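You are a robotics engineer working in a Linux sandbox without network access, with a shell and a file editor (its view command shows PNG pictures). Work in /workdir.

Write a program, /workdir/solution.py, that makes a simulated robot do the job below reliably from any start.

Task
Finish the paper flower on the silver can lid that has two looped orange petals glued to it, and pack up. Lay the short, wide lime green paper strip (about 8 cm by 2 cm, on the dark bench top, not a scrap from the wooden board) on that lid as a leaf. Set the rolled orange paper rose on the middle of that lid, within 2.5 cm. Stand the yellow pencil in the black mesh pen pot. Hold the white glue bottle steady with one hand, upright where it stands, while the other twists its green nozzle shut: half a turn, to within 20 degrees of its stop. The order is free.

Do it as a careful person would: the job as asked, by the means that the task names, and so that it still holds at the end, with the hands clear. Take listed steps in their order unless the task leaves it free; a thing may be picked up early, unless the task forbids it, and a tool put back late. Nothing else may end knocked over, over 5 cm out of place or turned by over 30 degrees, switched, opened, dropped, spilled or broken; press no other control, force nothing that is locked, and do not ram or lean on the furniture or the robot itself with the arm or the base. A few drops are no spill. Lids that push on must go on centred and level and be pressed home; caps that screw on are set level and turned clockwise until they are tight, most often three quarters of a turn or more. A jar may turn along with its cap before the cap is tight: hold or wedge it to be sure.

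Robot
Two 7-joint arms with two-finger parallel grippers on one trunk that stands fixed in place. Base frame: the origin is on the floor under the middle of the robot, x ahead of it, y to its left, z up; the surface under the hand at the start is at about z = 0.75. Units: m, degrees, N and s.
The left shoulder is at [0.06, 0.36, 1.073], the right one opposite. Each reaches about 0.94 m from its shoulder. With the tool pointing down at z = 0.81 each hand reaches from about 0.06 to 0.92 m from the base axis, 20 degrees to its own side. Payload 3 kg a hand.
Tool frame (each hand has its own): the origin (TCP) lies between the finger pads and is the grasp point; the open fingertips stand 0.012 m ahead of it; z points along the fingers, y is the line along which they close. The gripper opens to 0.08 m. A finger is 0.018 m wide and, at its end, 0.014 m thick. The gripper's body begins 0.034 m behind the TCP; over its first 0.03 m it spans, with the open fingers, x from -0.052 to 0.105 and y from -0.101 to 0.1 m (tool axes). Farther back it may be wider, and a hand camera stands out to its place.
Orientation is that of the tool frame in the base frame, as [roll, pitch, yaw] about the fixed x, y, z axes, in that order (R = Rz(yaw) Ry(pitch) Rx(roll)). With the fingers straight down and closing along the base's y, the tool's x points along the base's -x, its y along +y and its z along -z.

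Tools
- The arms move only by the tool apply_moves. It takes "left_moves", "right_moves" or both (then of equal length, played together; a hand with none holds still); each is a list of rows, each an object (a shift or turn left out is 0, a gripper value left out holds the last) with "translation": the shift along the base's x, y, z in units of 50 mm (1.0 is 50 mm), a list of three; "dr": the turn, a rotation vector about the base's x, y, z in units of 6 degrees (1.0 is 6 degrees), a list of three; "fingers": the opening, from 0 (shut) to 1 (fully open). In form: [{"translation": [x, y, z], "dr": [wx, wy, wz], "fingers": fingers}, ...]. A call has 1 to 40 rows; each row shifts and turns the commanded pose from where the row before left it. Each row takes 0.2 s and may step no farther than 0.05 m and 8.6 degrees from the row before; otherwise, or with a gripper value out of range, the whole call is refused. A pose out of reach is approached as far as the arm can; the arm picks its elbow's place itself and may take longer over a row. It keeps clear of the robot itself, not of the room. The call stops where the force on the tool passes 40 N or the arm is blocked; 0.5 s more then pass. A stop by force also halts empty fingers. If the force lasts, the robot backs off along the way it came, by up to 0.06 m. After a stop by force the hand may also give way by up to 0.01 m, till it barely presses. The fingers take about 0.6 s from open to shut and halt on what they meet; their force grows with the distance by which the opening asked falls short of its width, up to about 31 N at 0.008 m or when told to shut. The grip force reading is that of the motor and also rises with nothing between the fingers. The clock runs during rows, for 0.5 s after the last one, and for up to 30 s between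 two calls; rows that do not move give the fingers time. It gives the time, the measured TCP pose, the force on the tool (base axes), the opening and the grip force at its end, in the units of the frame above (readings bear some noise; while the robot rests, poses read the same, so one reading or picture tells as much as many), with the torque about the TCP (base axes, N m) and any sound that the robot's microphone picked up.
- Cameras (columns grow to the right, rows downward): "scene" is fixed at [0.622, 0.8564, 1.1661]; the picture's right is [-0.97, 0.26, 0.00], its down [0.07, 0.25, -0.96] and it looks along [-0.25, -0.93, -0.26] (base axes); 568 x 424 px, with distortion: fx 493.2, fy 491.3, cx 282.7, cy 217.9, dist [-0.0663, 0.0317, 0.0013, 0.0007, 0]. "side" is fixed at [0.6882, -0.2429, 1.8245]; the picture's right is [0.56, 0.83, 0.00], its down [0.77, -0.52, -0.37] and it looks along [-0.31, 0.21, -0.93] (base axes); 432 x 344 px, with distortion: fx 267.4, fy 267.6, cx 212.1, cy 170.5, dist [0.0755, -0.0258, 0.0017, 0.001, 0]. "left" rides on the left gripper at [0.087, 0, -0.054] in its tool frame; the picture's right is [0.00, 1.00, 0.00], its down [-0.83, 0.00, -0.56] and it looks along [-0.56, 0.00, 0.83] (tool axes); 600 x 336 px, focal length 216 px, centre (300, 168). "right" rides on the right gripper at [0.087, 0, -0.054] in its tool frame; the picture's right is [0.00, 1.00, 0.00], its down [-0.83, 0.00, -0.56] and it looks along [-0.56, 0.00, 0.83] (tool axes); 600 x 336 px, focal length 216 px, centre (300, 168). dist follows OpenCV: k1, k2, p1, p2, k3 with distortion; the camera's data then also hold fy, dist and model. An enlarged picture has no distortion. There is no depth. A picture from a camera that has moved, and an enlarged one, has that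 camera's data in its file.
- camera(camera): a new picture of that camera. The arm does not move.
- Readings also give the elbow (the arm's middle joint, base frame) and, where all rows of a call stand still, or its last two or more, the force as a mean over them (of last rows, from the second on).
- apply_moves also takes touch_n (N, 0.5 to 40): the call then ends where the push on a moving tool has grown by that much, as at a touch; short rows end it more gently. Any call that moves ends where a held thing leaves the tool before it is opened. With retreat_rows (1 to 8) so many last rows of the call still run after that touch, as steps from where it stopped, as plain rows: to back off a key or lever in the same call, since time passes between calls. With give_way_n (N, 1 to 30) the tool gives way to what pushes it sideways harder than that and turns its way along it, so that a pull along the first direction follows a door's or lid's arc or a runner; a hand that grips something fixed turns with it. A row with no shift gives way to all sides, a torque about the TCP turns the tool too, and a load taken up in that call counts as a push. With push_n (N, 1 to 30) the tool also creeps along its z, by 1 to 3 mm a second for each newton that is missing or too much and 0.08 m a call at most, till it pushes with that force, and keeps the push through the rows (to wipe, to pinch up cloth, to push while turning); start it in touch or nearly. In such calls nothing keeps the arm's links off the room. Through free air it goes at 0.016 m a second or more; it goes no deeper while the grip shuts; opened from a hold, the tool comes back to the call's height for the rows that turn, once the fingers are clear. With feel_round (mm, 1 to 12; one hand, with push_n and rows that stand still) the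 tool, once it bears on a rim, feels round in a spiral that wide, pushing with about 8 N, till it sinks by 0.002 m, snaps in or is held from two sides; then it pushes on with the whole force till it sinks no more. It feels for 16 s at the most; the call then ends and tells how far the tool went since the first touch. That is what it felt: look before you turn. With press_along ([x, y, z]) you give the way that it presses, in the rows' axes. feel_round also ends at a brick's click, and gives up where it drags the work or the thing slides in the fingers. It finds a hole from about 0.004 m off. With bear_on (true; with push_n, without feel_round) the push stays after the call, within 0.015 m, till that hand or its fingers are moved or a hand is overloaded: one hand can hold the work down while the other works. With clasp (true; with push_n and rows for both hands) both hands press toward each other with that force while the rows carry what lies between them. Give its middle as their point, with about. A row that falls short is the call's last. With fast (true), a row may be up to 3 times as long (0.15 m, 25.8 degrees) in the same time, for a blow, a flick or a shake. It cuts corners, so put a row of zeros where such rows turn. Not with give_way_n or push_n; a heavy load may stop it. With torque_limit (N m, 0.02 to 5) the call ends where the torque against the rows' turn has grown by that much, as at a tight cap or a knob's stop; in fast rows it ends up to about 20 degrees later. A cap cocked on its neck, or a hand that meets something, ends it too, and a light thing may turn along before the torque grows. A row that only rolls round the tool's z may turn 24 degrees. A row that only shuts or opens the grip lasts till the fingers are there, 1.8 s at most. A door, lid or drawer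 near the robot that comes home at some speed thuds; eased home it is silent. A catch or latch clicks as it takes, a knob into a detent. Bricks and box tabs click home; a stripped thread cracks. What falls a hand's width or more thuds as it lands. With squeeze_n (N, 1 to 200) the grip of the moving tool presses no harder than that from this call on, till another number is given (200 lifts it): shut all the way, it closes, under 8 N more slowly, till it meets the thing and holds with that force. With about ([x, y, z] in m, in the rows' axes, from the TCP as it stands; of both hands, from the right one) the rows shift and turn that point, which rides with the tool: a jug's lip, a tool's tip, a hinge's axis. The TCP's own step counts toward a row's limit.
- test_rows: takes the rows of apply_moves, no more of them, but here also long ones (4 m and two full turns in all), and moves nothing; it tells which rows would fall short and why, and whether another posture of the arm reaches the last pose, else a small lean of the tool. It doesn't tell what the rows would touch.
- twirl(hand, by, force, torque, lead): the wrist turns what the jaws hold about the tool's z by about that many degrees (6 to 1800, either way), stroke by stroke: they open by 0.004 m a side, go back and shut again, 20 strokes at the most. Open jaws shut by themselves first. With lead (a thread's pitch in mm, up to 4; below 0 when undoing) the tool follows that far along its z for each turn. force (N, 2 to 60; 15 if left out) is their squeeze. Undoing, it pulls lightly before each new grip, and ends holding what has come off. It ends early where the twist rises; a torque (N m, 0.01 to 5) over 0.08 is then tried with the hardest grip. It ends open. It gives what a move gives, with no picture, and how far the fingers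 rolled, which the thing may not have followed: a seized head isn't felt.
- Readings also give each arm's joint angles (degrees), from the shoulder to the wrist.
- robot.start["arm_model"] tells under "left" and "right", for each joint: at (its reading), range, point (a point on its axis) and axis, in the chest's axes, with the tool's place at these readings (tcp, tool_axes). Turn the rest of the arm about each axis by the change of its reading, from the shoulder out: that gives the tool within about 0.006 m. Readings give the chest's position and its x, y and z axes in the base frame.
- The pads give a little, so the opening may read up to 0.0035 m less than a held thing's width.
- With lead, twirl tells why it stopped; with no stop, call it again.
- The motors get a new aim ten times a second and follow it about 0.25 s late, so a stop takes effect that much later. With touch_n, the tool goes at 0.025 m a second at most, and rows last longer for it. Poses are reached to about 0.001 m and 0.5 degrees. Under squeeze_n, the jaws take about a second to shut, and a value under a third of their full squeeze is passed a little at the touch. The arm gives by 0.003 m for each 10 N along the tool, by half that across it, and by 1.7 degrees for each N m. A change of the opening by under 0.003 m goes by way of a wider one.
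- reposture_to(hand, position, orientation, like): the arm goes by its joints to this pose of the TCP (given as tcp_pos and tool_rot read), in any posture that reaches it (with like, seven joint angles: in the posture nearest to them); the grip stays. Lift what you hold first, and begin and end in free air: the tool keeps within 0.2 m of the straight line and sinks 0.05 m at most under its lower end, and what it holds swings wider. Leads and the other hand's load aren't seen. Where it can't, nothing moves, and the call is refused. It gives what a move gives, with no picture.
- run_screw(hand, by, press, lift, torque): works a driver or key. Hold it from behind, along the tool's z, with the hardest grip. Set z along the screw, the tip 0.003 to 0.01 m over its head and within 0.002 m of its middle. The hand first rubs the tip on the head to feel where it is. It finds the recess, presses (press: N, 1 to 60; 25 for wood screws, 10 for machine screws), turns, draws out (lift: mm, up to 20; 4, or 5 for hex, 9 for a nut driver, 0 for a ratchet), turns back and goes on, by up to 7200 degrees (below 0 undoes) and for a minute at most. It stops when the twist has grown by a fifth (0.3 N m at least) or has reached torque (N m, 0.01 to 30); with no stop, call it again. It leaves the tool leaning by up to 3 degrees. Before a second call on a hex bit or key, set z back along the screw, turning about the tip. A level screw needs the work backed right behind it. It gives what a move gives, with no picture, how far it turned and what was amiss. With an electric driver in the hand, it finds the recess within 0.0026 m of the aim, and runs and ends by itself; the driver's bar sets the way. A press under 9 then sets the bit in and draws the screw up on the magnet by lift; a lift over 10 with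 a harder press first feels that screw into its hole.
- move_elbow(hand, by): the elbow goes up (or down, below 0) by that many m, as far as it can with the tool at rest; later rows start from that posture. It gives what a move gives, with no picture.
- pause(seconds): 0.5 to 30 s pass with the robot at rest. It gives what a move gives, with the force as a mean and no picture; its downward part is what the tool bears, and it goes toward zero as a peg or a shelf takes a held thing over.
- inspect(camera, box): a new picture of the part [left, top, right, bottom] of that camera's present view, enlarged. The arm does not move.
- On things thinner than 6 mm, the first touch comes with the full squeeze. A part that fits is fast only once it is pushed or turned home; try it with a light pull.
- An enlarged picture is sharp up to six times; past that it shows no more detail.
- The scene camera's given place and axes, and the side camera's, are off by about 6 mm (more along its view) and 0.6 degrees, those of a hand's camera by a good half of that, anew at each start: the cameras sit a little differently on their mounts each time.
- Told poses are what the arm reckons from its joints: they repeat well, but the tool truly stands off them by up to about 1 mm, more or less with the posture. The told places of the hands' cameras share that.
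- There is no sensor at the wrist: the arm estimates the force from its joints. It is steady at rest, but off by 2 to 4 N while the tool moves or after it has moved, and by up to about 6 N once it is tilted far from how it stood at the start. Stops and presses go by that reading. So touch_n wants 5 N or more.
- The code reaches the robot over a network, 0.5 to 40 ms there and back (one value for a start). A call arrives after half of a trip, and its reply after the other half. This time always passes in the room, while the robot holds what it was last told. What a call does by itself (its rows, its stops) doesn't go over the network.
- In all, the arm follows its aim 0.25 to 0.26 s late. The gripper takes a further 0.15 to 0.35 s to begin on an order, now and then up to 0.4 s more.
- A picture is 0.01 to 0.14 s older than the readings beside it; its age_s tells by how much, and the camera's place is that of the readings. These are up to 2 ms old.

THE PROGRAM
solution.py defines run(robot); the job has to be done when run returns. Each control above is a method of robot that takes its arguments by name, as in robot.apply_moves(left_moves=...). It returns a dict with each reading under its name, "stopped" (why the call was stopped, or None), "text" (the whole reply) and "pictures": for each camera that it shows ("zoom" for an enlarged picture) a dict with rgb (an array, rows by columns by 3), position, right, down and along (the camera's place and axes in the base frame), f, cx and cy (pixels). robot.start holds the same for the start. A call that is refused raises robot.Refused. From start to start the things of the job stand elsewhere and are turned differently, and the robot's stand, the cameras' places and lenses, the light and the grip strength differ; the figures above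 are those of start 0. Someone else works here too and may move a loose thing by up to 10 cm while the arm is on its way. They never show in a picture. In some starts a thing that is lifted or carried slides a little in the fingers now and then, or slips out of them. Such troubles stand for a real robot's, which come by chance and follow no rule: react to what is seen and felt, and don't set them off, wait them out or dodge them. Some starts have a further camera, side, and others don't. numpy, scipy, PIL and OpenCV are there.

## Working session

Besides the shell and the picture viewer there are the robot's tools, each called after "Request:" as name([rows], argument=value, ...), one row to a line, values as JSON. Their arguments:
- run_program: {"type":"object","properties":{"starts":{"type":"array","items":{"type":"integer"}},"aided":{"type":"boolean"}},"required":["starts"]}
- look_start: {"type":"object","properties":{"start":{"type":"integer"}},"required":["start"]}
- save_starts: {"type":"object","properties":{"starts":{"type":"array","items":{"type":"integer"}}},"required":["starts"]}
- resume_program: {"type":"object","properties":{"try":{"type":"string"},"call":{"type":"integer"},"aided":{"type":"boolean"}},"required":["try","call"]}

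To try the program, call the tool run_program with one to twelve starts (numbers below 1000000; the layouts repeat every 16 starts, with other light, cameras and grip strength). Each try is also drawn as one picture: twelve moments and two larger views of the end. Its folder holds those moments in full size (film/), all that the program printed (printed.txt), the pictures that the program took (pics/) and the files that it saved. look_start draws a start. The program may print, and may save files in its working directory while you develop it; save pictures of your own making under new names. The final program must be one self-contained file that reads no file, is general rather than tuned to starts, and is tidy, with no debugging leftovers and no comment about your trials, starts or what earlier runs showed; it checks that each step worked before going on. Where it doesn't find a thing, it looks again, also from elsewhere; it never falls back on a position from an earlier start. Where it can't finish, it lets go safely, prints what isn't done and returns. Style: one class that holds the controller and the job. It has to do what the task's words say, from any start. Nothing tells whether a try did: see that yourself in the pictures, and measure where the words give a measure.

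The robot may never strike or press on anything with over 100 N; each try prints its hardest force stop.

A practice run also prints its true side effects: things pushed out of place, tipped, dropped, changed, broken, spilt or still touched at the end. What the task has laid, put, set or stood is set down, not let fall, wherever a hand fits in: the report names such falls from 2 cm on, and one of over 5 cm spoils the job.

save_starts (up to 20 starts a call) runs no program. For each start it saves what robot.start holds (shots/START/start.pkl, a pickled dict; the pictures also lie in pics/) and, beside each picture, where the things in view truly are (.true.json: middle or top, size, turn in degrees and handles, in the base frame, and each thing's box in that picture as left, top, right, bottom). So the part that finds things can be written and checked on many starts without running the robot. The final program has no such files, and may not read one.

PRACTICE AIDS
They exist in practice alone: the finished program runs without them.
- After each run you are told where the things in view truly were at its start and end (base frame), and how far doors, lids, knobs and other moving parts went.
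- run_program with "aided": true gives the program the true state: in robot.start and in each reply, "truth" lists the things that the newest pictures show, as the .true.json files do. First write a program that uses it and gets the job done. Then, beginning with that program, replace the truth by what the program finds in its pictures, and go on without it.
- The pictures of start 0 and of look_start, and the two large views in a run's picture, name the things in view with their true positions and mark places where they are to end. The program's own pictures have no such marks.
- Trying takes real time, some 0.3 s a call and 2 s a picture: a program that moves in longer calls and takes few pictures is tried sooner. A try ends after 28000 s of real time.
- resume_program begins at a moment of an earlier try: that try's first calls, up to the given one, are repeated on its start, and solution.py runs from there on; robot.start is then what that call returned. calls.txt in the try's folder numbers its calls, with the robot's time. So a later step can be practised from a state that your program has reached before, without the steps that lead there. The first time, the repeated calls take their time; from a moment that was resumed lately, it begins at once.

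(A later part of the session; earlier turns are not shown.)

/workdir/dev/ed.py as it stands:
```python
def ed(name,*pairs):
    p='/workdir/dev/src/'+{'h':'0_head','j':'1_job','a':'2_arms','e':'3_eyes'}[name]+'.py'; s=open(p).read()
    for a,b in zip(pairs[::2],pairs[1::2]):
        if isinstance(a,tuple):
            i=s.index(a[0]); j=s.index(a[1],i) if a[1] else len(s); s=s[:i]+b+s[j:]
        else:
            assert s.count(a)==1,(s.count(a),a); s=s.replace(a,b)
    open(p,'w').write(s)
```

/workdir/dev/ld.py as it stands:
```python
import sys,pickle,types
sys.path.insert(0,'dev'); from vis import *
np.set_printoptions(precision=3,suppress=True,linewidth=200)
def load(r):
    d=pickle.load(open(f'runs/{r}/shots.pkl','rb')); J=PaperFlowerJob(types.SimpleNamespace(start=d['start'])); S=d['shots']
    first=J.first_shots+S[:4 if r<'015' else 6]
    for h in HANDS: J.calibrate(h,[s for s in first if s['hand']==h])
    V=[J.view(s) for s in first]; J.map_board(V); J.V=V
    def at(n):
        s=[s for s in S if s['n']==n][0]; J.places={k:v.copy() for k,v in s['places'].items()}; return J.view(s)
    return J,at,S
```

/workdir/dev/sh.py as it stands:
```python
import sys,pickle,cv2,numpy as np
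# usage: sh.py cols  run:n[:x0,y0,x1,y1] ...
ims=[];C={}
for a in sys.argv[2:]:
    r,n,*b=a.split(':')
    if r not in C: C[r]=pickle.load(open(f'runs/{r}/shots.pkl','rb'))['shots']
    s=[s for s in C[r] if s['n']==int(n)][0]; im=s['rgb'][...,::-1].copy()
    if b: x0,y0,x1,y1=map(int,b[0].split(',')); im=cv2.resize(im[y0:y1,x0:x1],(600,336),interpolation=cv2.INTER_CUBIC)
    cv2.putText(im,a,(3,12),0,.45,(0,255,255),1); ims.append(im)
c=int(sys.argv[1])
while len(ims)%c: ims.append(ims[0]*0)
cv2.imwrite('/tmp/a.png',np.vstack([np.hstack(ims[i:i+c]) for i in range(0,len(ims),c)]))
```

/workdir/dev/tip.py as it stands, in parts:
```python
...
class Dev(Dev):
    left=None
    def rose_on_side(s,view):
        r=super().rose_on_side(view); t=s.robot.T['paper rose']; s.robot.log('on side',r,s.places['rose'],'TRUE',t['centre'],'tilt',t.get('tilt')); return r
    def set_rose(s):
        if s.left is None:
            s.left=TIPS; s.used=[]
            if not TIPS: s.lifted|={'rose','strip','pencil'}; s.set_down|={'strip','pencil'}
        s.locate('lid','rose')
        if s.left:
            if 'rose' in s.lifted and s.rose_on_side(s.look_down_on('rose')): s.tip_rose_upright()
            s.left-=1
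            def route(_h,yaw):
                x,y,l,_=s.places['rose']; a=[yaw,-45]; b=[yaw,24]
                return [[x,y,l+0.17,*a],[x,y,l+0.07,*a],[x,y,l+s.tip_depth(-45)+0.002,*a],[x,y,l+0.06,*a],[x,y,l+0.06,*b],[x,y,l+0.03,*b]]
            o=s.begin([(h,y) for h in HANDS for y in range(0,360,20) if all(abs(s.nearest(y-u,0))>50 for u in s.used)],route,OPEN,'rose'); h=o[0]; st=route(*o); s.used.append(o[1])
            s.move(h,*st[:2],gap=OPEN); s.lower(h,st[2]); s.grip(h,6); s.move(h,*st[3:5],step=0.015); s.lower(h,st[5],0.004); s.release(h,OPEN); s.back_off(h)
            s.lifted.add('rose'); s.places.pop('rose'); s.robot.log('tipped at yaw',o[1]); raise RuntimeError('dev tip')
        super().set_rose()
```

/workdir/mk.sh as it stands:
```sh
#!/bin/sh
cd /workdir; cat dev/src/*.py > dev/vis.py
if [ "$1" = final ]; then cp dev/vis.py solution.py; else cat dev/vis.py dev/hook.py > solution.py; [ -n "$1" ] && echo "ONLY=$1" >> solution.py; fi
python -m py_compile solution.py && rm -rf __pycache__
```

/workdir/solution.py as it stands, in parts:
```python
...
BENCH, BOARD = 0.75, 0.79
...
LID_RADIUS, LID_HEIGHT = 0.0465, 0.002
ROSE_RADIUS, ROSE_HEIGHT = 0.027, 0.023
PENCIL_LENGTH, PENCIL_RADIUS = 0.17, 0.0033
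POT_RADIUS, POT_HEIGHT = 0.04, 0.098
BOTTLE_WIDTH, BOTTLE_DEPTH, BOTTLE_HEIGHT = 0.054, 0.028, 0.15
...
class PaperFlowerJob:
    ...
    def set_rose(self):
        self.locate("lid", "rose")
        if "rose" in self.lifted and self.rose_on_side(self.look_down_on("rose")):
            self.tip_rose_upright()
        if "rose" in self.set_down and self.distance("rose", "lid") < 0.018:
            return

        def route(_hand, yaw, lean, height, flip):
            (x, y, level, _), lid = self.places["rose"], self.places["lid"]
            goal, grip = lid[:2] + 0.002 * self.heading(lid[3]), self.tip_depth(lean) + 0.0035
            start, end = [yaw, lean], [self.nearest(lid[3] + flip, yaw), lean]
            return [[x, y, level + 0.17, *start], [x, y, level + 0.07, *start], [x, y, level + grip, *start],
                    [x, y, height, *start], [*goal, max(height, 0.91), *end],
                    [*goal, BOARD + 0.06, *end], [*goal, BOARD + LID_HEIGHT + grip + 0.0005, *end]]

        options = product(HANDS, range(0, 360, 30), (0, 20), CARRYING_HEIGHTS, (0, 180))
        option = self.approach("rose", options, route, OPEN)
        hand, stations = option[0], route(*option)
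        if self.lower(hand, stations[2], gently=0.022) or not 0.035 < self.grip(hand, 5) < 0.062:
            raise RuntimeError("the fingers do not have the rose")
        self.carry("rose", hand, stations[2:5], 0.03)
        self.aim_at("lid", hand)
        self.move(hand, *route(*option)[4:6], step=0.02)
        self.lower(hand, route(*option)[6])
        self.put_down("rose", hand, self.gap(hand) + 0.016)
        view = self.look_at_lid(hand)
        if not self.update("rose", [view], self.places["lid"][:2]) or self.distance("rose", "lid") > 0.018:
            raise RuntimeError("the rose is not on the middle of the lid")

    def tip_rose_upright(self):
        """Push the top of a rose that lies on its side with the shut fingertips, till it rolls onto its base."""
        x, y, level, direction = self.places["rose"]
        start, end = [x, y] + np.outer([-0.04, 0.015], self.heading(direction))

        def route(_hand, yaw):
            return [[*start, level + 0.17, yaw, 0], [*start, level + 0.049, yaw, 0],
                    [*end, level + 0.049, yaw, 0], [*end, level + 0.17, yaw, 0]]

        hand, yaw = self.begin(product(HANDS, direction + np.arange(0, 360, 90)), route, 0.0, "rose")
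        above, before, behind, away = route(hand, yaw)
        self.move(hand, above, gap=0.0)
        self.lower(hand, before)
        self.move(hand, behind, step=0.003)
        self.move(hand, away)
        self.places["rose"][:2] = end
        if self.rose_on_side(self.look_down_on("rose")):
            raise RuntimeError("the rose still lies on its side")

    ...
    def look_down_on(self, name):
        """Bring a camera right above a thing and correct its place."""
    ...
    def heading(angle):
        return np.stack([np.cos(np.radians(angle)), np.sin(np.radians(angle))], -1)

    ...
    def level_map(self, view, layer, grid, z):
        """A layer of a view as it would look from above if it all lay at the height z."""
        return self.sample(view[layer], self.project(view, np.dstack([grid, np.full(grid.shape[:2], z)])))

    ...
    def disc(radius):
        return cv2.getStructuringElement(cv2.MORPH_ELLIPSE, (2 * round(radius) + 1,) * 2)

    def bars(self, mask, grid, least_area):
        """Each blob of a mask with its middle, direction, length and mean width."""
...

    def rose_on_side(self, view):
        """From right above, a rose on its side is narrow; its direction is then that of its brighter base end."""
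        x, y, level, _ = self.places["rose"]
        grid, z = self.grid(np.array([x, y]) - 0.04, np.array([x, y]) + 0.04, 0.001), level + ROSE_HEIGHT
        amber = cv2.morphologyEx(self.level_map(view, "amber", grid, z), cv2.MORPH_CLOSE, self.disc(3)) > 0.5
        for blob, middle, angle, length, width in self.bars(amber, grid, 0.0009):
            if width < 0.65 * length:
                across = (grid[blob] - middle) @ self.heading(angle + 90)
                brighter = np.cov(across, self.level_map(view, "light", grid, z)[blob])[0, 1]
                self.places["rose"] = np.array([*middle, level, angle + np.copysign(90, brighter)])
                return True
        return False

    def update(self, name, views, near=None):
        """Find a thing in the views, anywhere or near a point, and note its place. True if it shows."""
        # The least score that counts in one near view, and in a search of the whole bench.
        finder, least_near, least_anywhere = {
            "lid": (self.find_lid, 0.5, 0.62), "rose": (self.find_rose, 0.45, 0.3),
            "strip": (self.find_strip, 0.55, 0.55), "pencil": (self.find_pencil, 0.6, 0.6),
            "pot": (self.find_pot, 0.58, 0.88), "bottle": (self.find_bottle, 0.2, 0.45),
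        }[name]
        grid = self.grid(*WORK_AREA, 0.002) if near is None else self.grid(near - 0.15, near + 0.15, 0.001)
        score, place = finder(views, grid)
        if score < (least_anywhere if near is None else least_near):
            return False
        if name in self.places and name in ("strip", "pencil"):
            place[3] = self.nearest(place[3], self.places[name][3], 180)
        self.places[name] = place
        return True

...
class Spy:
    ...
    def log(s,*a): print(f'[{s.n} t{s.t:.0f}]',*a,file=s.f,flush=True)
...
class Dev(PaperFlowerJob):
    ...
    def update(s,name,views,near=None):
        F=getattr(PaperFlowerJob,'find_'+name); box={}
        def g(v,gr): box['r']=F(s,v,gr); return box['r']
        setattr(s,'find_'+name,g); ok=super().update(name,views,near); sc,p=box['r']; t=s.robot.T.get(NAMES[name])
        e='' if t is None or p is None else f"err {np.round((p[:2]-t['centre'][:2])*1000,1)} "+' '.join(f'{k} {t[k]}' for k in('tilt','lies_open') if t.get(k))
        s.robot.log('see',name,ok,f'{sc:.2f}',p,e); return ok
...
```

Request:
resume_program(try="016_start13", call=131, aided=true)

```text
start 13: the program ran to its end; ended at 307 s after 64 calls; force stops 0; side effects: stick was pushed out of place; picture: runs/021_start13/film.png
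truly, at the start (base frame, m): paper strip middle [0.43, -0.2, 0.75], its own corners [[0.389, -0.189, 0.75], [0.388, -0.209, 0.75], [0.471, -0.211, 0.75], [0.472, -0.192, 0.75]], 100% lying open; can lid with two petals middle [0.709, -0.119, 0.791], turned -90.0 degrees; paper rose middle [0.678, 0.07, 0.801], turned -50.0 degrees; pencil middle [0.394, -0.102, 0.753], turned -81.0 degrees; pen pot middle [0.422, 0.356, 0.799], turned 95.0 degrees; glue bottle middle [0.307, 0.121, 0.808], turned 88.0 degrees; glue nozzle middle [0.307, 0.121, 0.879], turned to 180.0 degrees (shut 0.0, open 180.0); glue gun switch middle [0.621, 0.445, 0.907], slid to 0.0 (shut 0.0, open 0.012); hot glue stick middle [0.581, 0.438, 0.884], slid to 0.0 (shut 0.0, open 0.044); paper petal middle [0.753, -0.116, 0.802], its own corners [[0.735, -0.11, 0.793], [0.738, -0.129, 0.792], [0.769, -0.123, 0.806], [0.766, -0.104, 0.806]], 99% lying open; paper petal middle [0.744, -0.094, 0.801], its own corners [[0.725, -0.094, 0.792], [0.734, -0.111, 0.793], [0.762, -0.094, 0.804], [0.753, -0.078, 0.804]], 100% lying open; ruler middle [0.735, -0.204, 0.791], turned -121.0 degrees; paper strip middle [0.757, -0.23, 0.792], its own corners [[0.715, -0.221, 0.792], [0.715, -0.241, 0.792], [0.798, -0.238, 0.793], [0.798, -0.218, 0.792]], 100% lying open; zigzag paper strip middle [0.821, -0.175, 0.799], its own corners [[0.786, -0.129, 0.792], [0.774, -0.235, 0.792], [0.862, -0.233, 0.81], [0.833, -0.066, 0.793]], 100% lying open; glue gun middle [0.671, 0.454, 0.838], turned 10.0 degrees; paper strip middle [0.78, -0.264, 0.792], its own corners [[0.802, -0.227, 0.79], [0.744, -0.287, 0.794], [0.758, -0.3, 0.794], [0.816, -0.241, 0.79]], 100% lying open
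truly, at the end (base frame, m): paper strip middle [0.672, -0.091, 0.792], its own corners [[0.711, -0.098, 0.792], [0.71, -0.078, 0.792], [0.636, -0.084, 0.79], [0.638, -0.103, 0.79]], 100% lying open; can lid with two petals middle [0.71, -0.119, 0.791], turned -90.0 degrees; paper rose middle [0.711, -0.119, 0.803], turned -14.0 degrees; pencil middle [0.406, 0.356, 0.825], turned 8.0 degrees; pen pot middle [0.422, 0.356, 0.799], turned 95.0 degrees; glue bottle middle [0.307, 0.121, 0.808], turned 88.0 degrees; glue nozzle middle [0.307, 0.121, 0.879], turned to 0.0 degrees (shut 0.0, open 180.0); paper petal middle [0.753, -0.116, 0.802], its own corners [[0.735, -0.11, 0.793], [0.738, -0.129, 0.792], [0.77, -0.123, 0.806], [0.766, -0.104, 0.806]], 99% lying open; paper petal middle [0.744, -0.094, 0.801], its own corners [[0.725, -0.094, 0.792], [0.734, -0.111, 0.793], [0.763, -0.094, 0.804], [0.753, -0.078, 0.804]], 100% lying open; ruler middle [0.735, -0.204, 0.791], turned -121.0 degrees; long bamboo stick middle [0.801, -0.059, 0.795], turned -74.0 degrees; paper scrap middle [0.797, -0.061, 0.79], its own corners [[0.782, -0.027, 0.79], [0.8, -0.1, 0.79], [0.816, -0.096, 0.79], [0.79, -0.022, 0.79]], 100% lying open; paper scrap middle [0.772, -0.023, 0.79], its own corners [[0.747, 0.011, 0.79], [0.788, -0.063, 0.79], [0.798, -0.056, 0.79], [0.756, 0.017, 0.79]], 100% lying open; zigzag paper strip middle [0.821, -0.175, 0.799], its own corners [[0.786, -0.129, 0.792], [0.774, -0.235, 0.792], [0.862, -0.233, 0.81], [0.833, -0.066, 0.793]], 100% lying open; paper scrap middle [0.817, -0.16, 0.79], its own corners [[0.806, -0.137, 0.79], [0.811, -0.187, 0.79], [0.83, -0.185, 0.79], [0.823, -0.131, 0.79]], 100% lying open; paper strip middle [0.757, -0.23,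 0.792], its own corners [[0.715, -0.221, 0.792], [0.715, -0.241, 0.792], [0.798, -0.238, 0.793], [0.798, -0.218, 0.792]], 100% lying open
truly, parts that move: glue nozzle turns from 0 (shut) to 180 (open) degrees: 180 at the start, 0 to 180 on the way, 0 at the end; glue gun switch slides from 0 (shut) to 12 (open) mm: 0 at the start, 0 to 0 on the way, 0 at the end; hot glue stick slides from 0 (shut) to 44 (open) mm: 0 at the start, 0 to 0 on the way, 0 at the end
Could not yet set the rose on the lid: the rose has moved
All done.
```

```bash
cd /workdir && cut -c1-170 runs/021_start13/log.txt | sed -n 4,60p; python - <<'E'
import pickle
S=pickle.load(open('/workdir/runs/021_start13/shots.pkl','rb'))['shots']
print([(s['n'],s['truth']['paper strip']['centre']) for s in S][5:])
E
```

```text
[18 t225] see lid True 0.72 [ 0.71  -0.118  0.79  19.512] err [0. 1.] 
[18 t225] see rose True 0.41 [0.756 0.01  0.79  0.   ] err [10. -2.] tilt 71
[18 t225] see strip False 0.00 None 
[18 t225] see pencil False 0.40 [  0.396   0.388   0.75  162.301] err [-9.7 31.5] tilt 57
[18 t225] see pot True 1.17 [0.426 0.356 0.75  0.   ] err [4. 0.] 
[18 t225] see bottle True 0.79 [0.308 0.122 0.75  0.   ] err [1. 1.] 
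[21 t236] begin None ('left', 180) [  22    6   10  113  -11   50 -143] cost (0.6, 22)
[23 t238] see rose True 0.64 [0.746 0.011 0.79  0.   ] err [ 0. -1.] tilt 71
[23 t238] on side True [  0.743   0.012   0.79  180.139] TRUE [0.746, 0.012, 0.814] tilt 71
[26 t244] begin rose ('left', np.float64(360.138752170121)) [ 30  12  -4 101   1  67  25] cost (4.8, 7)
[29 t251] lower False dz -0.1 gap 0.0 [1.9, -2.1, 2.8]
[34 t262] begin None ('left', 210) [  26    9   10  108  -17   59 -106] cost (0.6, 23)
[36 t264] see rose True 0.98 [0.718 0.01  0.79  0.   ] err [-1.  -1.5] 
[36 t264] SETBACK RuntimeError: the rose has moved ['attempt', 'set_rose', 'set_rose', 'tip_rose_upright', 'look_down_on', 'confirm']
[40 t274] begin None ('right', 210) [   6    6   24  115   -3   46 -178] cost (0.6, 27)
[42 t275] see rose True 0.97 [0.718 0.011 0.79  0.   ] err [-1.  -0.5] 
[42 t275] on side False [0.718 0.011 0.79  0.   ] TRUE [0.719, 0.011, 0.801] tilt 0
[45 t284] begin rose ('right', 0, 0, 0.87, 0) [ 12  13  19 101  -4  67  32] cost (0.5, 179)
[47 t286] see rose True 0.96 [0.72  0.012 0.79  0.   ] err [1.  0.5] 
[49 t287] see rose True 0.93 [0.719 0.011 0.79  0.   ] err [ 0.  -0.5] 
[51 t292] lower False dz 1.2 gap 0.08 [-0.1, 0.5, 0.6]
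[52 t295] grip right 0.0532 3.4 [ 0.719  0.01   0.807  0.1   -0.1  ] [-0.2, 0.4, 0.7]
[55 t298] see lid True 0.91 [ 0.709 -0.118  0.79  18.361] err [-1.  1.] 
[58 t303] lower False dz 0.7 gap 0.0525 [-0.2, 0.0, 3.5]
[62 t307] see lid True 0.79 [ 0.711 -0.118  0.79  18.276] err [1. 1.] 
[62 t307] see rose True 0.94 [ 0.715 -0.117  0.79   0.   ] err [4. 2.] 
[62 t307] end cpu 9
[(18, [0.69, -0.113, 0.792]), (23, [0.69, -0.113, 0.792]), (36, [0.69, -0.113, 0.792]), (42, [0.69, -0.113, 0.792]), (47, [0.69, -0.113, 0.792]), (49, [0.69, -0.113, 0.792]), (55, [0.69, -0.113, 0.792]), (62, [0.672, -0.091, 0.792])]
```

```bash
cd /workdir && python dev/sh.py 2 021_start13:55 021_start13:62; ls runs/021_start13/pics | tail -20; tail -12 runs/021_start13/calls.txt
```

```text
176_right.json
176_right.png
178_right.json
178_right.png
180_right.json
180_right.png
186_left.json
186_left.png
201_left.json
201_left.png
207_right.json
207_right.png
213_right.json
213_right.png
215_right.json
215_right.png
222_right.json
222_right.png
229_right.json
229_right.png
184 292.1 s apply_moves
185 295.2 s apply_moves
186 296.8 s apply_moves
187 298.5 s apply_moves
188 298.5 s camera
189 299.9 s apply_moves
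190 301.1 s apply_moves
191 303.4 s apply_moves
192 304.5 s apply_moves
193 306.1 s apply_moves
194 307.2 s apply_moves
195 307.2 s camera
```

View /tmp/a.png

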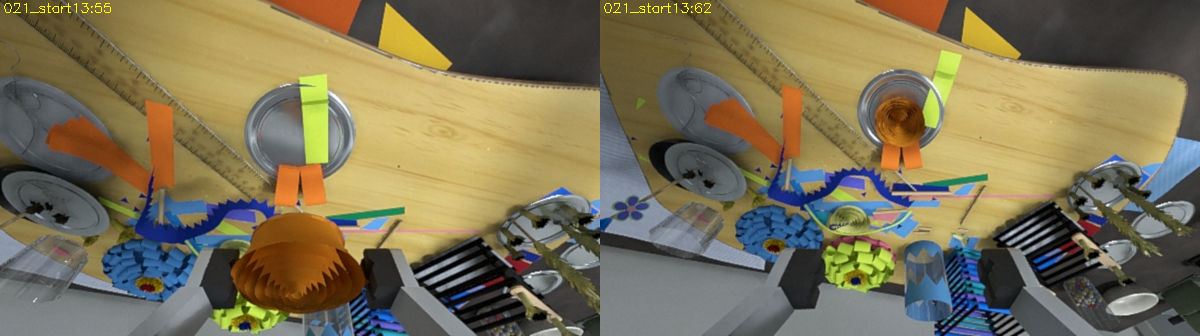

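```bash
cd /workdir && python - <<'E'
import pickle,glob,re,numpy as np
for f in sorted(glob.glob('runs/0*/shots.pkl')):
    r=f.split('/')[1]
    if r<'014': continue
    S=pickle.load(open(f,'rb'))['shots']; by={s['n']:s for s in S}
    ns=[int(m[1]) for l in open(f'runs/{r}/log.txt') if (m:=re.match(r'\[(\d+) t\d+\] (leaf|see lid)',l))]
    out=[];last=None
    for n in ns:
        if n not in by: continue
        T=by[n]['truth']; t=T.get('paper strip'); L=T['can lid with two petals']['centre']
        if not t or t['centre'][2]<0.78: continue
        c=(np.array(t['own_corners'])-L); key=tuple((np.array(t['centre'])-L)[:2].round(3)*1000)
        if key!=last: out.append((n,[int(k) for k in key],int(1000*c[:,2].max()))); last=key
    print(r,out)
E
cat > /tmp/p.py <<'E'
import numpy as np, cv2
def run(robot):
    ims=[]
    def show(tag,r):
        z=robot.inspect(camera='right',box=[150,130,450,298]); im=cv2.resize(z['pictures']['zoom']['rgb'][...,::-1],(400,224)); cv2.putText(im,tag,(3,14),0,.5,(0,255,255),1); ims.append(im)
        c=robot.camera(camera='right'); T=[t for t in c['truth'] if t['name']=='paper strip' and abs(t['centre'][1]+0.1)<0.04]
        print(tag,r['right_tcp_pos'],r['right_finger_gap'],[(t['centre'],[p[2] for p in t['own_corners']]) for t in T],[t['centre'] for t in c['truth'] if t['name']=='paper rose'])
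    show('start',robot.start)
    for k in range(4): show(f'down{k}',robot.apply_moves(right_moves=[{'translation':[0,0,-0.02]}]*2))
    show('open',robot.apply_moves(right_moves=[{'fingers':0.855}]))
    for k in range(3): show(f'up{k}',robot.apply_moves(right_moves=[{'translation':[0,0,0.3]}]))
    cv2.imwrite('steps.png',np.vstack([np.hstack(ims[i:i+3]) for i in (0,3,6)]))
E
cp /tmp/p.py solution.py
```

```text
014_start2 [(172, [12, 10], 132), (180, [-24, 4], 3)]
014_start32 []
014_start35 [(109, [13, 5], 101), (117, [-21, 5], 1), (137, [-20, 5], 1)]
014_start36 [(119, [11, 5], 101), (127, [-23, 5], 1)]
014_start6 [(139, [15, 8], 102), (147, [-20, 3], 1), (167, [-11, -10], 1)]
014_start7 [(102, [15, 2], 103), (110, [-19, 1], 1), (130, [-12, 3], 1)]
016_start11 [(103, [12, 6], 105), (111, [-29, -171], 0), (154, [-24, -173], 61)]
016_start12 [(119, [13, 3], 131), (127, [-22, 2], 1)]
016_start13 [(105, [16, 8], 102), (113, [-20, 6], 1)]
016_start14 [(103, [10, 3], 104), (111, [-24, -6], 1)]
016_start48 [(103, [14, 5], 99), (111, [-23, 2], 1), (131, [-27, 2], 1)]
016_start9 [(116, [10, 7], 133), (124, [-19, 3], 1)]
017_start11 [(103, [7, 11], 105), (111, [-18, -7], 1), (131, [-32, -2], 1)]
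017_start16 [(103, [6, 13], 99), (111, [-18, -7], 1), (131, [-18, -4], 1)]
017_start26 [(117, [23, -2], 133), (125, [-9, 11], 5)]
017_start47 []
017_start52 [(117, [13, 0], 102), (125, [-17, -1], 1)]
017_start9 [(103, [4, 13], 134), (111, [-20, -9], 1), (131, [-19, -6], 1)]
018_start1 []
018_start8 []
021_start13 [(18, [-20, 6], 1), (62, [-38, 28], 1)]
```

Request:
resume_program(try="021_start13", call=190, aided=true)

```text
start 13: the program ran to its end; ended at 309 s after 26 calls; force stops 0; side effects: stick was pushed out of place; picture: runs/022_start13/film.png
truly, at the start (base frame, m): paper strip middle [0.43, -0.2, 0.75], its own corners [[0.389, -0.189, 0.75], [0.388, -0.209, 0.75], [0.471, -0.211, 0.75], [0.472, -0.192, 0.75]], 100% lying open; can lid with two petals middle [0.709, -0.119, 0.791], turned -90.0 degrees; paper rose middle [0.678, 0.07, 0.801], turned -50.0 degrees; pencil middle [0.394, -0.102, 0.753], turned -81.0 degrees; pen pot middle [0.422, 0.356, 0.799], turned 95.0 degrees; glue bottle middle [0.307, 0.121, 0.808], turned 88.0 degrees; glue nozzle middle [0.307, 0.121, 0.879], turned to 180.0 degrees (shut 0.0, open 180.0); glue gun switch middle [0.621, 0.445, 0.907], slid to 0.0 (shut 0.0, open 0.012); hot glue stick middle [0.581, 0.438, 0.884], slid to 0.0 (shut 0.0, open 0.044); paper petal middle [0.753, -0.116, 0.802], its own corners [[0.735, -0.11, 0.793], [0.738, -0.129, 0.792], [0.769, -0.123, 0.806], [0.766, -0.104, 0.806]], 99% lying open; paper petal middle [0.744, -0.094, 0.801], its own corners [[0.725, -0.094, 0.792], [0.734, -0.111, 0.793], [0.762, -0.094, 0.804], [0.753, -0.078, 0.804]], 100% lying open; ruler middle [0.735, -0.204, 0.791], turned -121.0 degrees; paper strip middle [0.757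, -0.23, 0.792], its own corners [[0.715, -0.221, 0.792], [0.715, -0.241, 0.792], [0.798, -0.238, 0.793], [0.798, -0.218, 0.792]], 100% lying open; zigzag paper strip middle [0.821, -0.175, 0.799], its own corners [[0.786, -0.129, 0.792], [0.774, -0.235, 0.792], [0.862, -0.233, 0.81], [0.833, -0.066, 0.793]], 100% lying open; glue gun middle [0.671, 0.454, 0.838], turned 10.0 degrees; paper strip middle [0.78, -0.264, 0.792], its own corners [[0.802, -0.227, 0.79], [0.744, -0.287, 0.794], [0.758, -0.3, 0.794], [0.816, -0.241, 0.79]], 100% lying open
truly, at the end (base frame, m): paper strip middle [0.684, -0.098, 0.792], its own corners [[0.724, -0.092, 0.792], [0.716, -0.074, 0.792], [0.648, -0.103, 0.791], [0.656, -0.121, 0.791]], 100% lying open; can lid with two petals middle [0.71, -0.119, 0.791], turned -90.0 degrees; paper rose middle [0.711, -0.119, 0.803], turned -9.0 degrees; pencil middle [0.406, 0.356, 0.825], turned 8.0 degrees; pen pot middle [0.422, 0.356, 0.799], turned 95.0 degrees; glue bottle middle [0.307, 0.121, 0.808], turned 88.0 degrees; glue nozzle middle [0.307, 0.121, 0.879], turned to 0.0 degrees (shut 0.0, open 180.0); paper petal middle [0.744, -0.094, 0.802], its own corners [[0.725, -0.094, 0.792], [0.734, -0.111, 0.792], [0.762, -0.094, 0.806], [0.752, -0.078, 0.806]], 100% lying open; paper petal middle [0.753, -0.116, 0.802], its own corners [[0.735, -0.11, 0.792], [0.738, -0.129, 0.792], [0.77, -0.123, 0.805], [0.766, -0.104, 0.805]], 99% lying open; paper snip middle [0.78, -0.096, 0.79], its own corners [[0.774, -0.098, 0.79], [0.774, -0.098, 0.79], [0.783, -0.099, 0.79], [0.782, -0.093, 0.79]], 100% lying open; ruler middle [0.735, -0.204, 0.791], turned -121.0 degrees; paper scrap middle [0.705, -0.024, 0.79], its own corners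 [[0.704, -0.023, 0.79], [0.704, -0.025, 0.79], [0.706, -0.025, 0.79], [0.707, -0.023, 0.79]], 100% lying open; paper scrap middle [0.797, -0.061, 0.79], its own corners [[0.782, -0.027, 0.79], [0.8, -0.1, 0.79], [0.816, -0.096, 0.79], [0.79, -0.022, 0.79]], 100% lying open; long bamboo stick middle [0.801, -0.059, 0.795], turned -74.0 degrees; paper scrap middle [0.772, -0.023, 0.79], its own corners [[0.747, 0.011, 0.79], [0.788, -0.063, 0.79], [0.798, -0.056, 0.79], [0.756, 0.017, 0.79]], 100% lying open; paper scrap middle [0.817, -0.16, 0.79], its own corners [[0.806, -0.137, 0.79], [0.811, -0.187, 0.79], [0.83, -0.185, 0.79], [0.823, -0.131, 0.79]], 100% lying open
truly, parts that move: glue nozzle turns from 0 (shut) to 180 (open) degrees: 180 at the start, 0 to 180 on the way, 0 at the end; glue gun switch slides from 0 (shut) to 12 (open) mm: 0 at the start, 0 to 0 on the way, 0 at the end; hot glue stick slides from 0 (shut) to 44 (open) mm: 0 at the start, 0 to 0 on the way, 0 at the end
start [0.7104, -0.118, 0.8164] 0.0532 [([0.69, -0.113, 0.792], [0.792, 0.792, 0.792, 0.792])] [[0.71, -0.119, 0.811]]
down0 [0.7104, -0.1182, 0.8141] 0.0532 [([0.69, -0.113, 0.792], [0.792, 0.792, 0.792, 0.792])] [[0.711, -0.119, 0.808]]
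down1 [0.7106, -0.1181, 0.8117] 0.0532 [([0.69, -0.113, 0.792], [0.792, 0.792, 0.792, 0.792])] [[0.71, -0.119, 0.806]]
down2 [0.7108, -0.1182, 0.8106] 0.0532 [([0.69, -0.113, 0.792], [0.792, 0.792, 0.792, 0.792])] [[0.711, -0.119, 0.805]]
down3 [0.7108, -0.1181, 0.8086] 0.0532 [([0.685, -0.099, 0.792], [0.792, 0.792, 0.791, 0.791])] [[0.711, -0.119, 0.803]]
open [0.7107, -0.1181, 0.8085] 0.0683 [([0.684, -0.098, 0.792], [0.792, 0.792, 0.791, 0.791])] [[0.711, -0.119, 0.803]]
up0 [0.7104, -0.1184, 0.8225] 0.0683 [([0.684, -0.098, 0.792], [0.792, 0.792, 0.791, 0.791])] [[0.711, -0.119, 0.803]]
up1 [0.7101, -0.1185, 0.8375] 0.0683 [([0.684, -0.098, 0.792], [0.792, 0.792, 0.791, 0.791])] [[0.711, -0.119, 0.803]]
up2 [0.71, -0.1188, 0.8531] 0.0683 [([0.684, -0.098, 0.792], [0.792, 0.792, 0.791, 0.791])] [[0.711, -0.119, 0.803]]
```

View /workdir/runs/022_start13/steps.png

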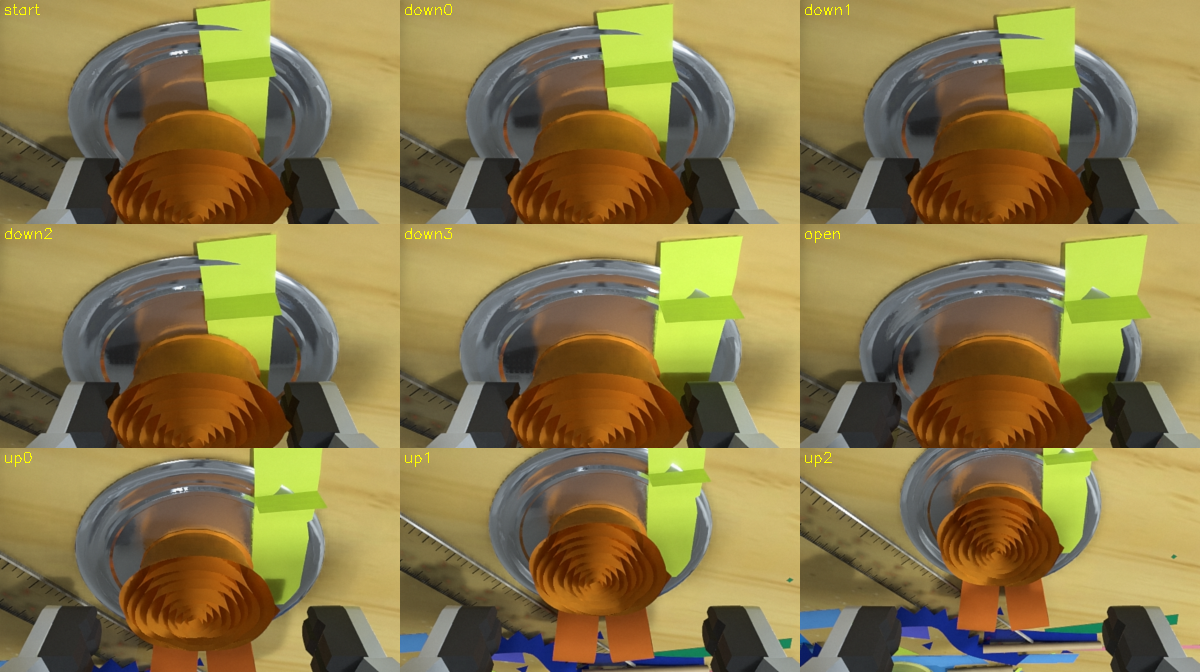

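```bash
cd /workdir && sed -i 's/for k in range(4): show(f.down{k}./for k in range(3): show(f"down{k}"/; s/for k in range(3): show(f.up{k}./for k in range(4): show(f"up{k}"/' /tmp/p.py && cp /tmp/p.py solution.py && grep -n range solution.py
```

```text
9:    for k in range(3): show(f"down{k}",robot.apply_moves(right_moves=[{'translation':[0,0,-0.02]}]*2))
11:    for k in range(4): show(f"up{k}",robot.apply_moves(right_moves=[{'translation':[0,0,0.3]}]))
```

Request:
resume_program(try="021_start13", call=190, aided=true)

```text
start 13: the program ran to its end; ended at 309 s after 26 calls; force stops 0; side effects: stick was pushed out of place; picture: runs/023_start13/film.png
truly, at the start (base frame, m): paper strip middle [0.43, -0.2, 0.75], its own corners [[0.389, -0.189, 0.75], [0.388, -0.209, 0.75], [0.471, -0.211, 0.75], [0.472, -0.192, 0.75]], 100% lying open; can lid with two petals middle [0.709, -0.119, 0.791], turned -90.0 degrees; paper rose middle [0.678, 0.07, 0.801], turned -50.0 degrees; pencil middle [0.394, -0.102, 0.753], turned -81.0 degrees; pen pot middle [0.422, 0.356, 0.799], turned 95.0 degrees; glue bottle middle [0.307, 0.121, 0.808], turned 88.0 degrees; glue nozzle middle [0.307, 0.121, 0.879], turned to 180.0 degrees (shut 0.0, open 180.0); glue gun switch middle [0.621, 0.445, 0.907], slid to 0.0 (shut 0.0, open 0.012); hot glue stick middle [0.581, 0.438, 0.884], slid to 0.0 (shut 0.0, open 0.044); paper petal middle [0.753, -0.116, 0.802], its own corners [[0.735, -0.11, 0.793], [0.738, -0.129, 0.792], [0.769, -0.123, 0.806], [0.766, -0.104, 0.806]], 99% lying open; paper petal middle [0.744, -0.094, 0.801], its own corners [[0.725, -0.094, 0.792], [0.734, -0.111, 0.793], [0.762, -0.094, 0.804], [0.753, -0.078, 0.804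]], 100% lying open; ruler middle [0.735, -0.204, 0.791], turned -121.0 degrees; paper strip middle [0.757, -0.23, 0.792], its own corners [[0.715, -0.221, 0.792], [0.715, -0.241, 0.792], [0.798, -0.238, 0.793], [0.798, -0.218, 0.792]], 100% lying open; zigzag paper strip middle [0.821, -0.175, 0.799], its own corners [[0.786, -0.129, 0.792], [0.774, -0.235, 0.792], [0.862, -0.233, 0.81], [0.833, -0.066, 0.793]], 100% lying open; glue gun middle [0.671, 0.454, 0.838], turned 10.0 degrees; paper strip middle [0.78, -0.264, 0.792], its own corners [[0.802, -0.227, 0.79], [0.744, -0.287, 0.794], [0.758, -0.3, 0.794], [0.816, -0.241, 0.79]], 100% lying open
truly, at the end (base frame, m): paper strip middle [0.69, -0.113, 0.792], its own corners [[0.729, -0.106, 0.792], [0.721, -0.088, 0.792], [0.653, -0.119, 0.792], [0.662, -0.136, 0.792]], 100% lying open; can lid with two petals middle [0.71, -0.119, 0.791], turned -90.0 degrees; paper rose middle [0.711, -0.119, 0.803], turned -9.0 degrees; pencil middle [0.406, 0.356, 0.825], turned 8.0 degrees; pen pot middle [0.422, 0.356, 0.799], turned 95.0 degrees; glue bottle middle [0.307, 0.121, 0.808], turned 88.0 degrees; glue nozzle middle [0.307, 0.121, 0.879], turned to 0.0 degrees (shut 0.0, open 180.0); paper petal middle [0.753, -0.116, 0.802], its own corners [[0.735, -0.11, 0.793], [0.738, -0.129, 0.792], [0.77, -0.123, 0.806], [0.766, -0.104, 0.806]], 99% lying open; paper petal middle [0.744, -0.094, 0.801], its own corners [[0.725, -0.094, 0.792], [0.734, -0.111, 0.793], [0.763, -0.094, 0.804], [0.753, -0.078, 0.804]], 100% lying open; paper snip middle [0.78, -0.096, 0.79], its own corners [[0.774, -0.098, 0.79], [0.774, -0.098, 0.79], [0.783, -0.099, 0.79], [0.782, -0.093, 0.79]], 100% lying open; ruler middle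 [0.735, -0.204, 0.791], turned -121.0 degrees; paper scrap middle [0.705, -0.024, 0.79], its own corners [[0.704, -0.023, 0.79], [0.704, -0.025, 0.79], [0.706, -0.025, 0.79], [0.707, -0.023, 0.79]], 100% lying open; paper scrap middle [0.797, -0.061, 0.79], its own corners [[0.782, -0.027, 0.79], [0.8, -0.1, 0.79], [0.816, -0.096, 0.79], [0.79, -0.022, 0.79]], 100% lying open; long bamboo stick middle [0.801, -0.059, 0.795], turned -74.0 degrees; paper scrap middle [0.772, -0.023, 0.79], its own corners [[0.747, 0.011, 0.79], [0.788, -0.063, 0.79], [0.798, -0.056, 0.79], [0.756, 0.017, 0.79]], 100% lying open; paper scrap middle [0.817, -0.16, 0.79], its own corners [[0.806, -0.137, 0.79], [0.811, -0.187, 0.79], [0.83, -0.185, 0.79], [0.823, -0.131, 0.79]], 100% lying open
truly, parts that move: glue nozzle turns from 0 (shut) to 180 (open) degrees: 180 at the start, 0 to 180 on the way, 0 at the end; glue gun switch slides from 0 (shut) to 12 (open) mm: 0 at the start, 0 to 0 on the way, 0 at the end; hot glue stick slides from 0 (shut) to 44 (open) mm: 0 at the start, 0 to 0 on the way, 0 at the end
start [0.7104, -0.118, 0.8164] 0.0532 [([0.69, -0.113, 0.792], [0.792, 0.792, 0.792, 0.792])] [[0.71, -0.119, 0.811]]
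down0 [0.7104, -0.1182, 0.8141] 0.0532 [([0.69, -0.113, 0.792], [0.792, 0.792, 0.792, 0.792])] [[0.71, -0.119, 0.808]]
down1 [0.7106, -0.1181, 0.8117] 0.0532 [([0.69, -0.113, 0.792], [0.792, 0.792, 0.792, 0.792])] [[0.71, -0.119, 0.806]]
down2 [0.7108, -0.1181, 0.8106] 0.0532 [([0.69, -0.113, 0.792], [0.792, 0.792, 0.792, 0.792])] [[0.711, -0.119, 0.805]]
open [0.7107, -0.1181, 0.8106] 0.0683 [([0.69, -0.113, 0.792], [0.792, 0.792, 0.792, 0.792])] [[0.711, -0.119, 0.803]]
up0 [0.7101, -0.1184, 0.8247] 0.0683 [([0.69, -0.113, 0.792], [0.792, 0.792, 0.792, 0.792])] [[0.711, -0.119, 0.803]]
up1 [0.7109, -0.1187, 0.8399] 0.0683 [([0.69, -0.113, 0.792], [0.792, 0.792, 0.792, 0.792])] [[0.711, -0.119, 0.803]]
up2 [0.7106, -0.1188, 0.855] 0.0683 [([0.69, -0.113, 0.792], [0.792, 0.792, 0.792, 0.792])] [[0.711, -0.119, 0.803]]
up3 [0.7103, -0.1178, 0.8699] 0.0683 [([0.69, -0.113, 0.792], [0.792, 0.792, 0.792, 0.792])] [[0.711, -0.119, 0.803]]
```

```bash
cd /workdir && python - <<'E'
exec(open('dev/ed.py').read())
ed('e',('    def rose_on_side(self','    def update(self'),'''    def tipped_rose(self, view):
        """Seen from above, a rose on its side is narrow: its middle and the way to its base, the brighter end."""
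        middle, z = self.places["rose"][:2], self.places["rose"][2] + ROSE_HEIGHT
        grid = self.grid(middle - 0.04, middle + 0.04, 0.001)
        amber = cv2.morphologyEx(self.level_map(view, "amber", grid, z), cv2.MORPH_CLOSE, self.disc(3)) > 0.5
        for blob, middle, angle, length, width in self.bars(amber, grid, 0.0009):
            if width < 0.62 * length:
                across = (grid[blob] - middle) @ self.heading(angle + 90)
                brighter = np.cov(across, self.level_map(view, "light", grid, z)[blob])[0, 1]
                return middle, angle + np.copysign(90, brighter)
        return None

''')
ed('j','''        if "rose" in self.lifted and self.rose_on_side(self.look_down_on("rose")):
            self.tip_rose_upright()
''','''        if "rose" in self.lifted:
            self.right_rose()
''',
('    def tip_rose_upright','        def route(_hand, yaw):\n            return [[*start'),'''    def right_rose(self):
        """If the rose lies on its side, push its top with the shut fingertips till it rolls onto its base."""
        tipped = self.tipped_rose(self.look_down_on("rose"))
        if not tipped:
            return
        (middle, direction), level = tipped, self.places["rose"][2]
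        start, end = middle + np.outer([-0.04, 0.015], self.heading(direction))

''','''        if self.rose_on_side(self.look_down_on("rose")):''','''        if self.tipped_rose(self.look_down_on("rose")):''',
'''[*goal, BOARD + LID_HEIGHT + grip + 0.0005, *end]]''','''[*goal, BOARD + LID_HEIGHT + grip + ROSE_PLAY, *end]]''',
'''            raise RuntimeError("the rose is not on the middle of the lid")
''','''            raise RuntimeError("the rose is not on the middle of the lid")
        if self.tipped_rose(view):
            raise RuntimeError("the rose lies on its side")
''')
ed('h','''ROSE_RADIUS, ROSE_HEIGHT = 0.027, 0.023
''','''ROSE_RADIUS, ROSE_HEIGHT = 0.027, 0.023
ROSE_PLAY = 0.0035  # left under the rose when the fingers open: pressed down, it would push the strip aside
''')
p='dev/tip.py'; s=open(p).read()
s=s.replace("def rose_on_side","def tipped_rose").replace("super().rose_on_side","super().tipped_rose").replace("if 'rose' in s.lifted and s.rose_on_side(s.look_down_on('rose')): s.tip_rose_upright()","if 'rose' in s.lifted: s.right_rose()")
open(p,'w').write(s)
E
./mk.sh; cat > /tmp/r.py <<'E'
exec(open('dev/ld.py').read())
import glob,re
out=[]
for f in sorted(glob.glob('runs/0*/shots.pkl')):
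    r=f.split('/')[1]
    if r<'012': continue
    J,at,S=load(r); by={s['n']:s for s in S}
    for l in open(f'runs/{r}/log.txt'):
        m=re.match(r'\[(\d+) t\d+\] see rose True \S+ \[(.*?)\]',l)
        if not m or int(m[1]) not in by or not 0.94<by[int(m[1])]['tcp'][2]<1.05: continue
        v=at(int(m[1])); J.places['rose']=p=np.array(m[2].split(),float); g=J.grid(p[:2]-.04,p[:2]+.04,.001)
        a=cv2.morphologyEx(J.level_map(v,'amber',g,p[2]+0.023),cv2.MORPH_CLOSE,J.disc(3))>0.5
        for b,mid,ang,L,W in J.bars(a,g,0.0009): out.append((round(W/L,2),r,m[1],by[int(m[1])]['truth']['paper rose'].get('tilt',0)))
out.sort(); print(len(out),out[:14],out[-1])
E
python /tmp/r.py; cat dev/tip.py >> solution.py
```

```text
78 [(np.float64(0.49), '016_start13', '289', 71), (np.float64(0.49), '016_start13', '337', 71), (np.float64(0.5), '018_start8', '220', 0), (np.float64(0.55), '018_start1', '222', 1), (np.float64(0.57), '012_start10', '125', 1), (np.float64(0.6), '021_start13', '23', 71), (np.float64(0.65), '012_start15', '105', 1), (np.float64(0.65), '012_start4', '116', 2), (np.float64(0.7), '017_start52', '145', 1), (np.float64(0.71), '012_start8', '98', 3), (np.float64(0.71), '014_start36', '154', 1), (np.float64(0.71), '016_start14', '131', 0), (np.float64(0.71), '017_start16', '131', 1), (np.float64(0.72), '012_start0', '125', 0)] (np.float64(0.87), '017_start52', '130', 0)
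```

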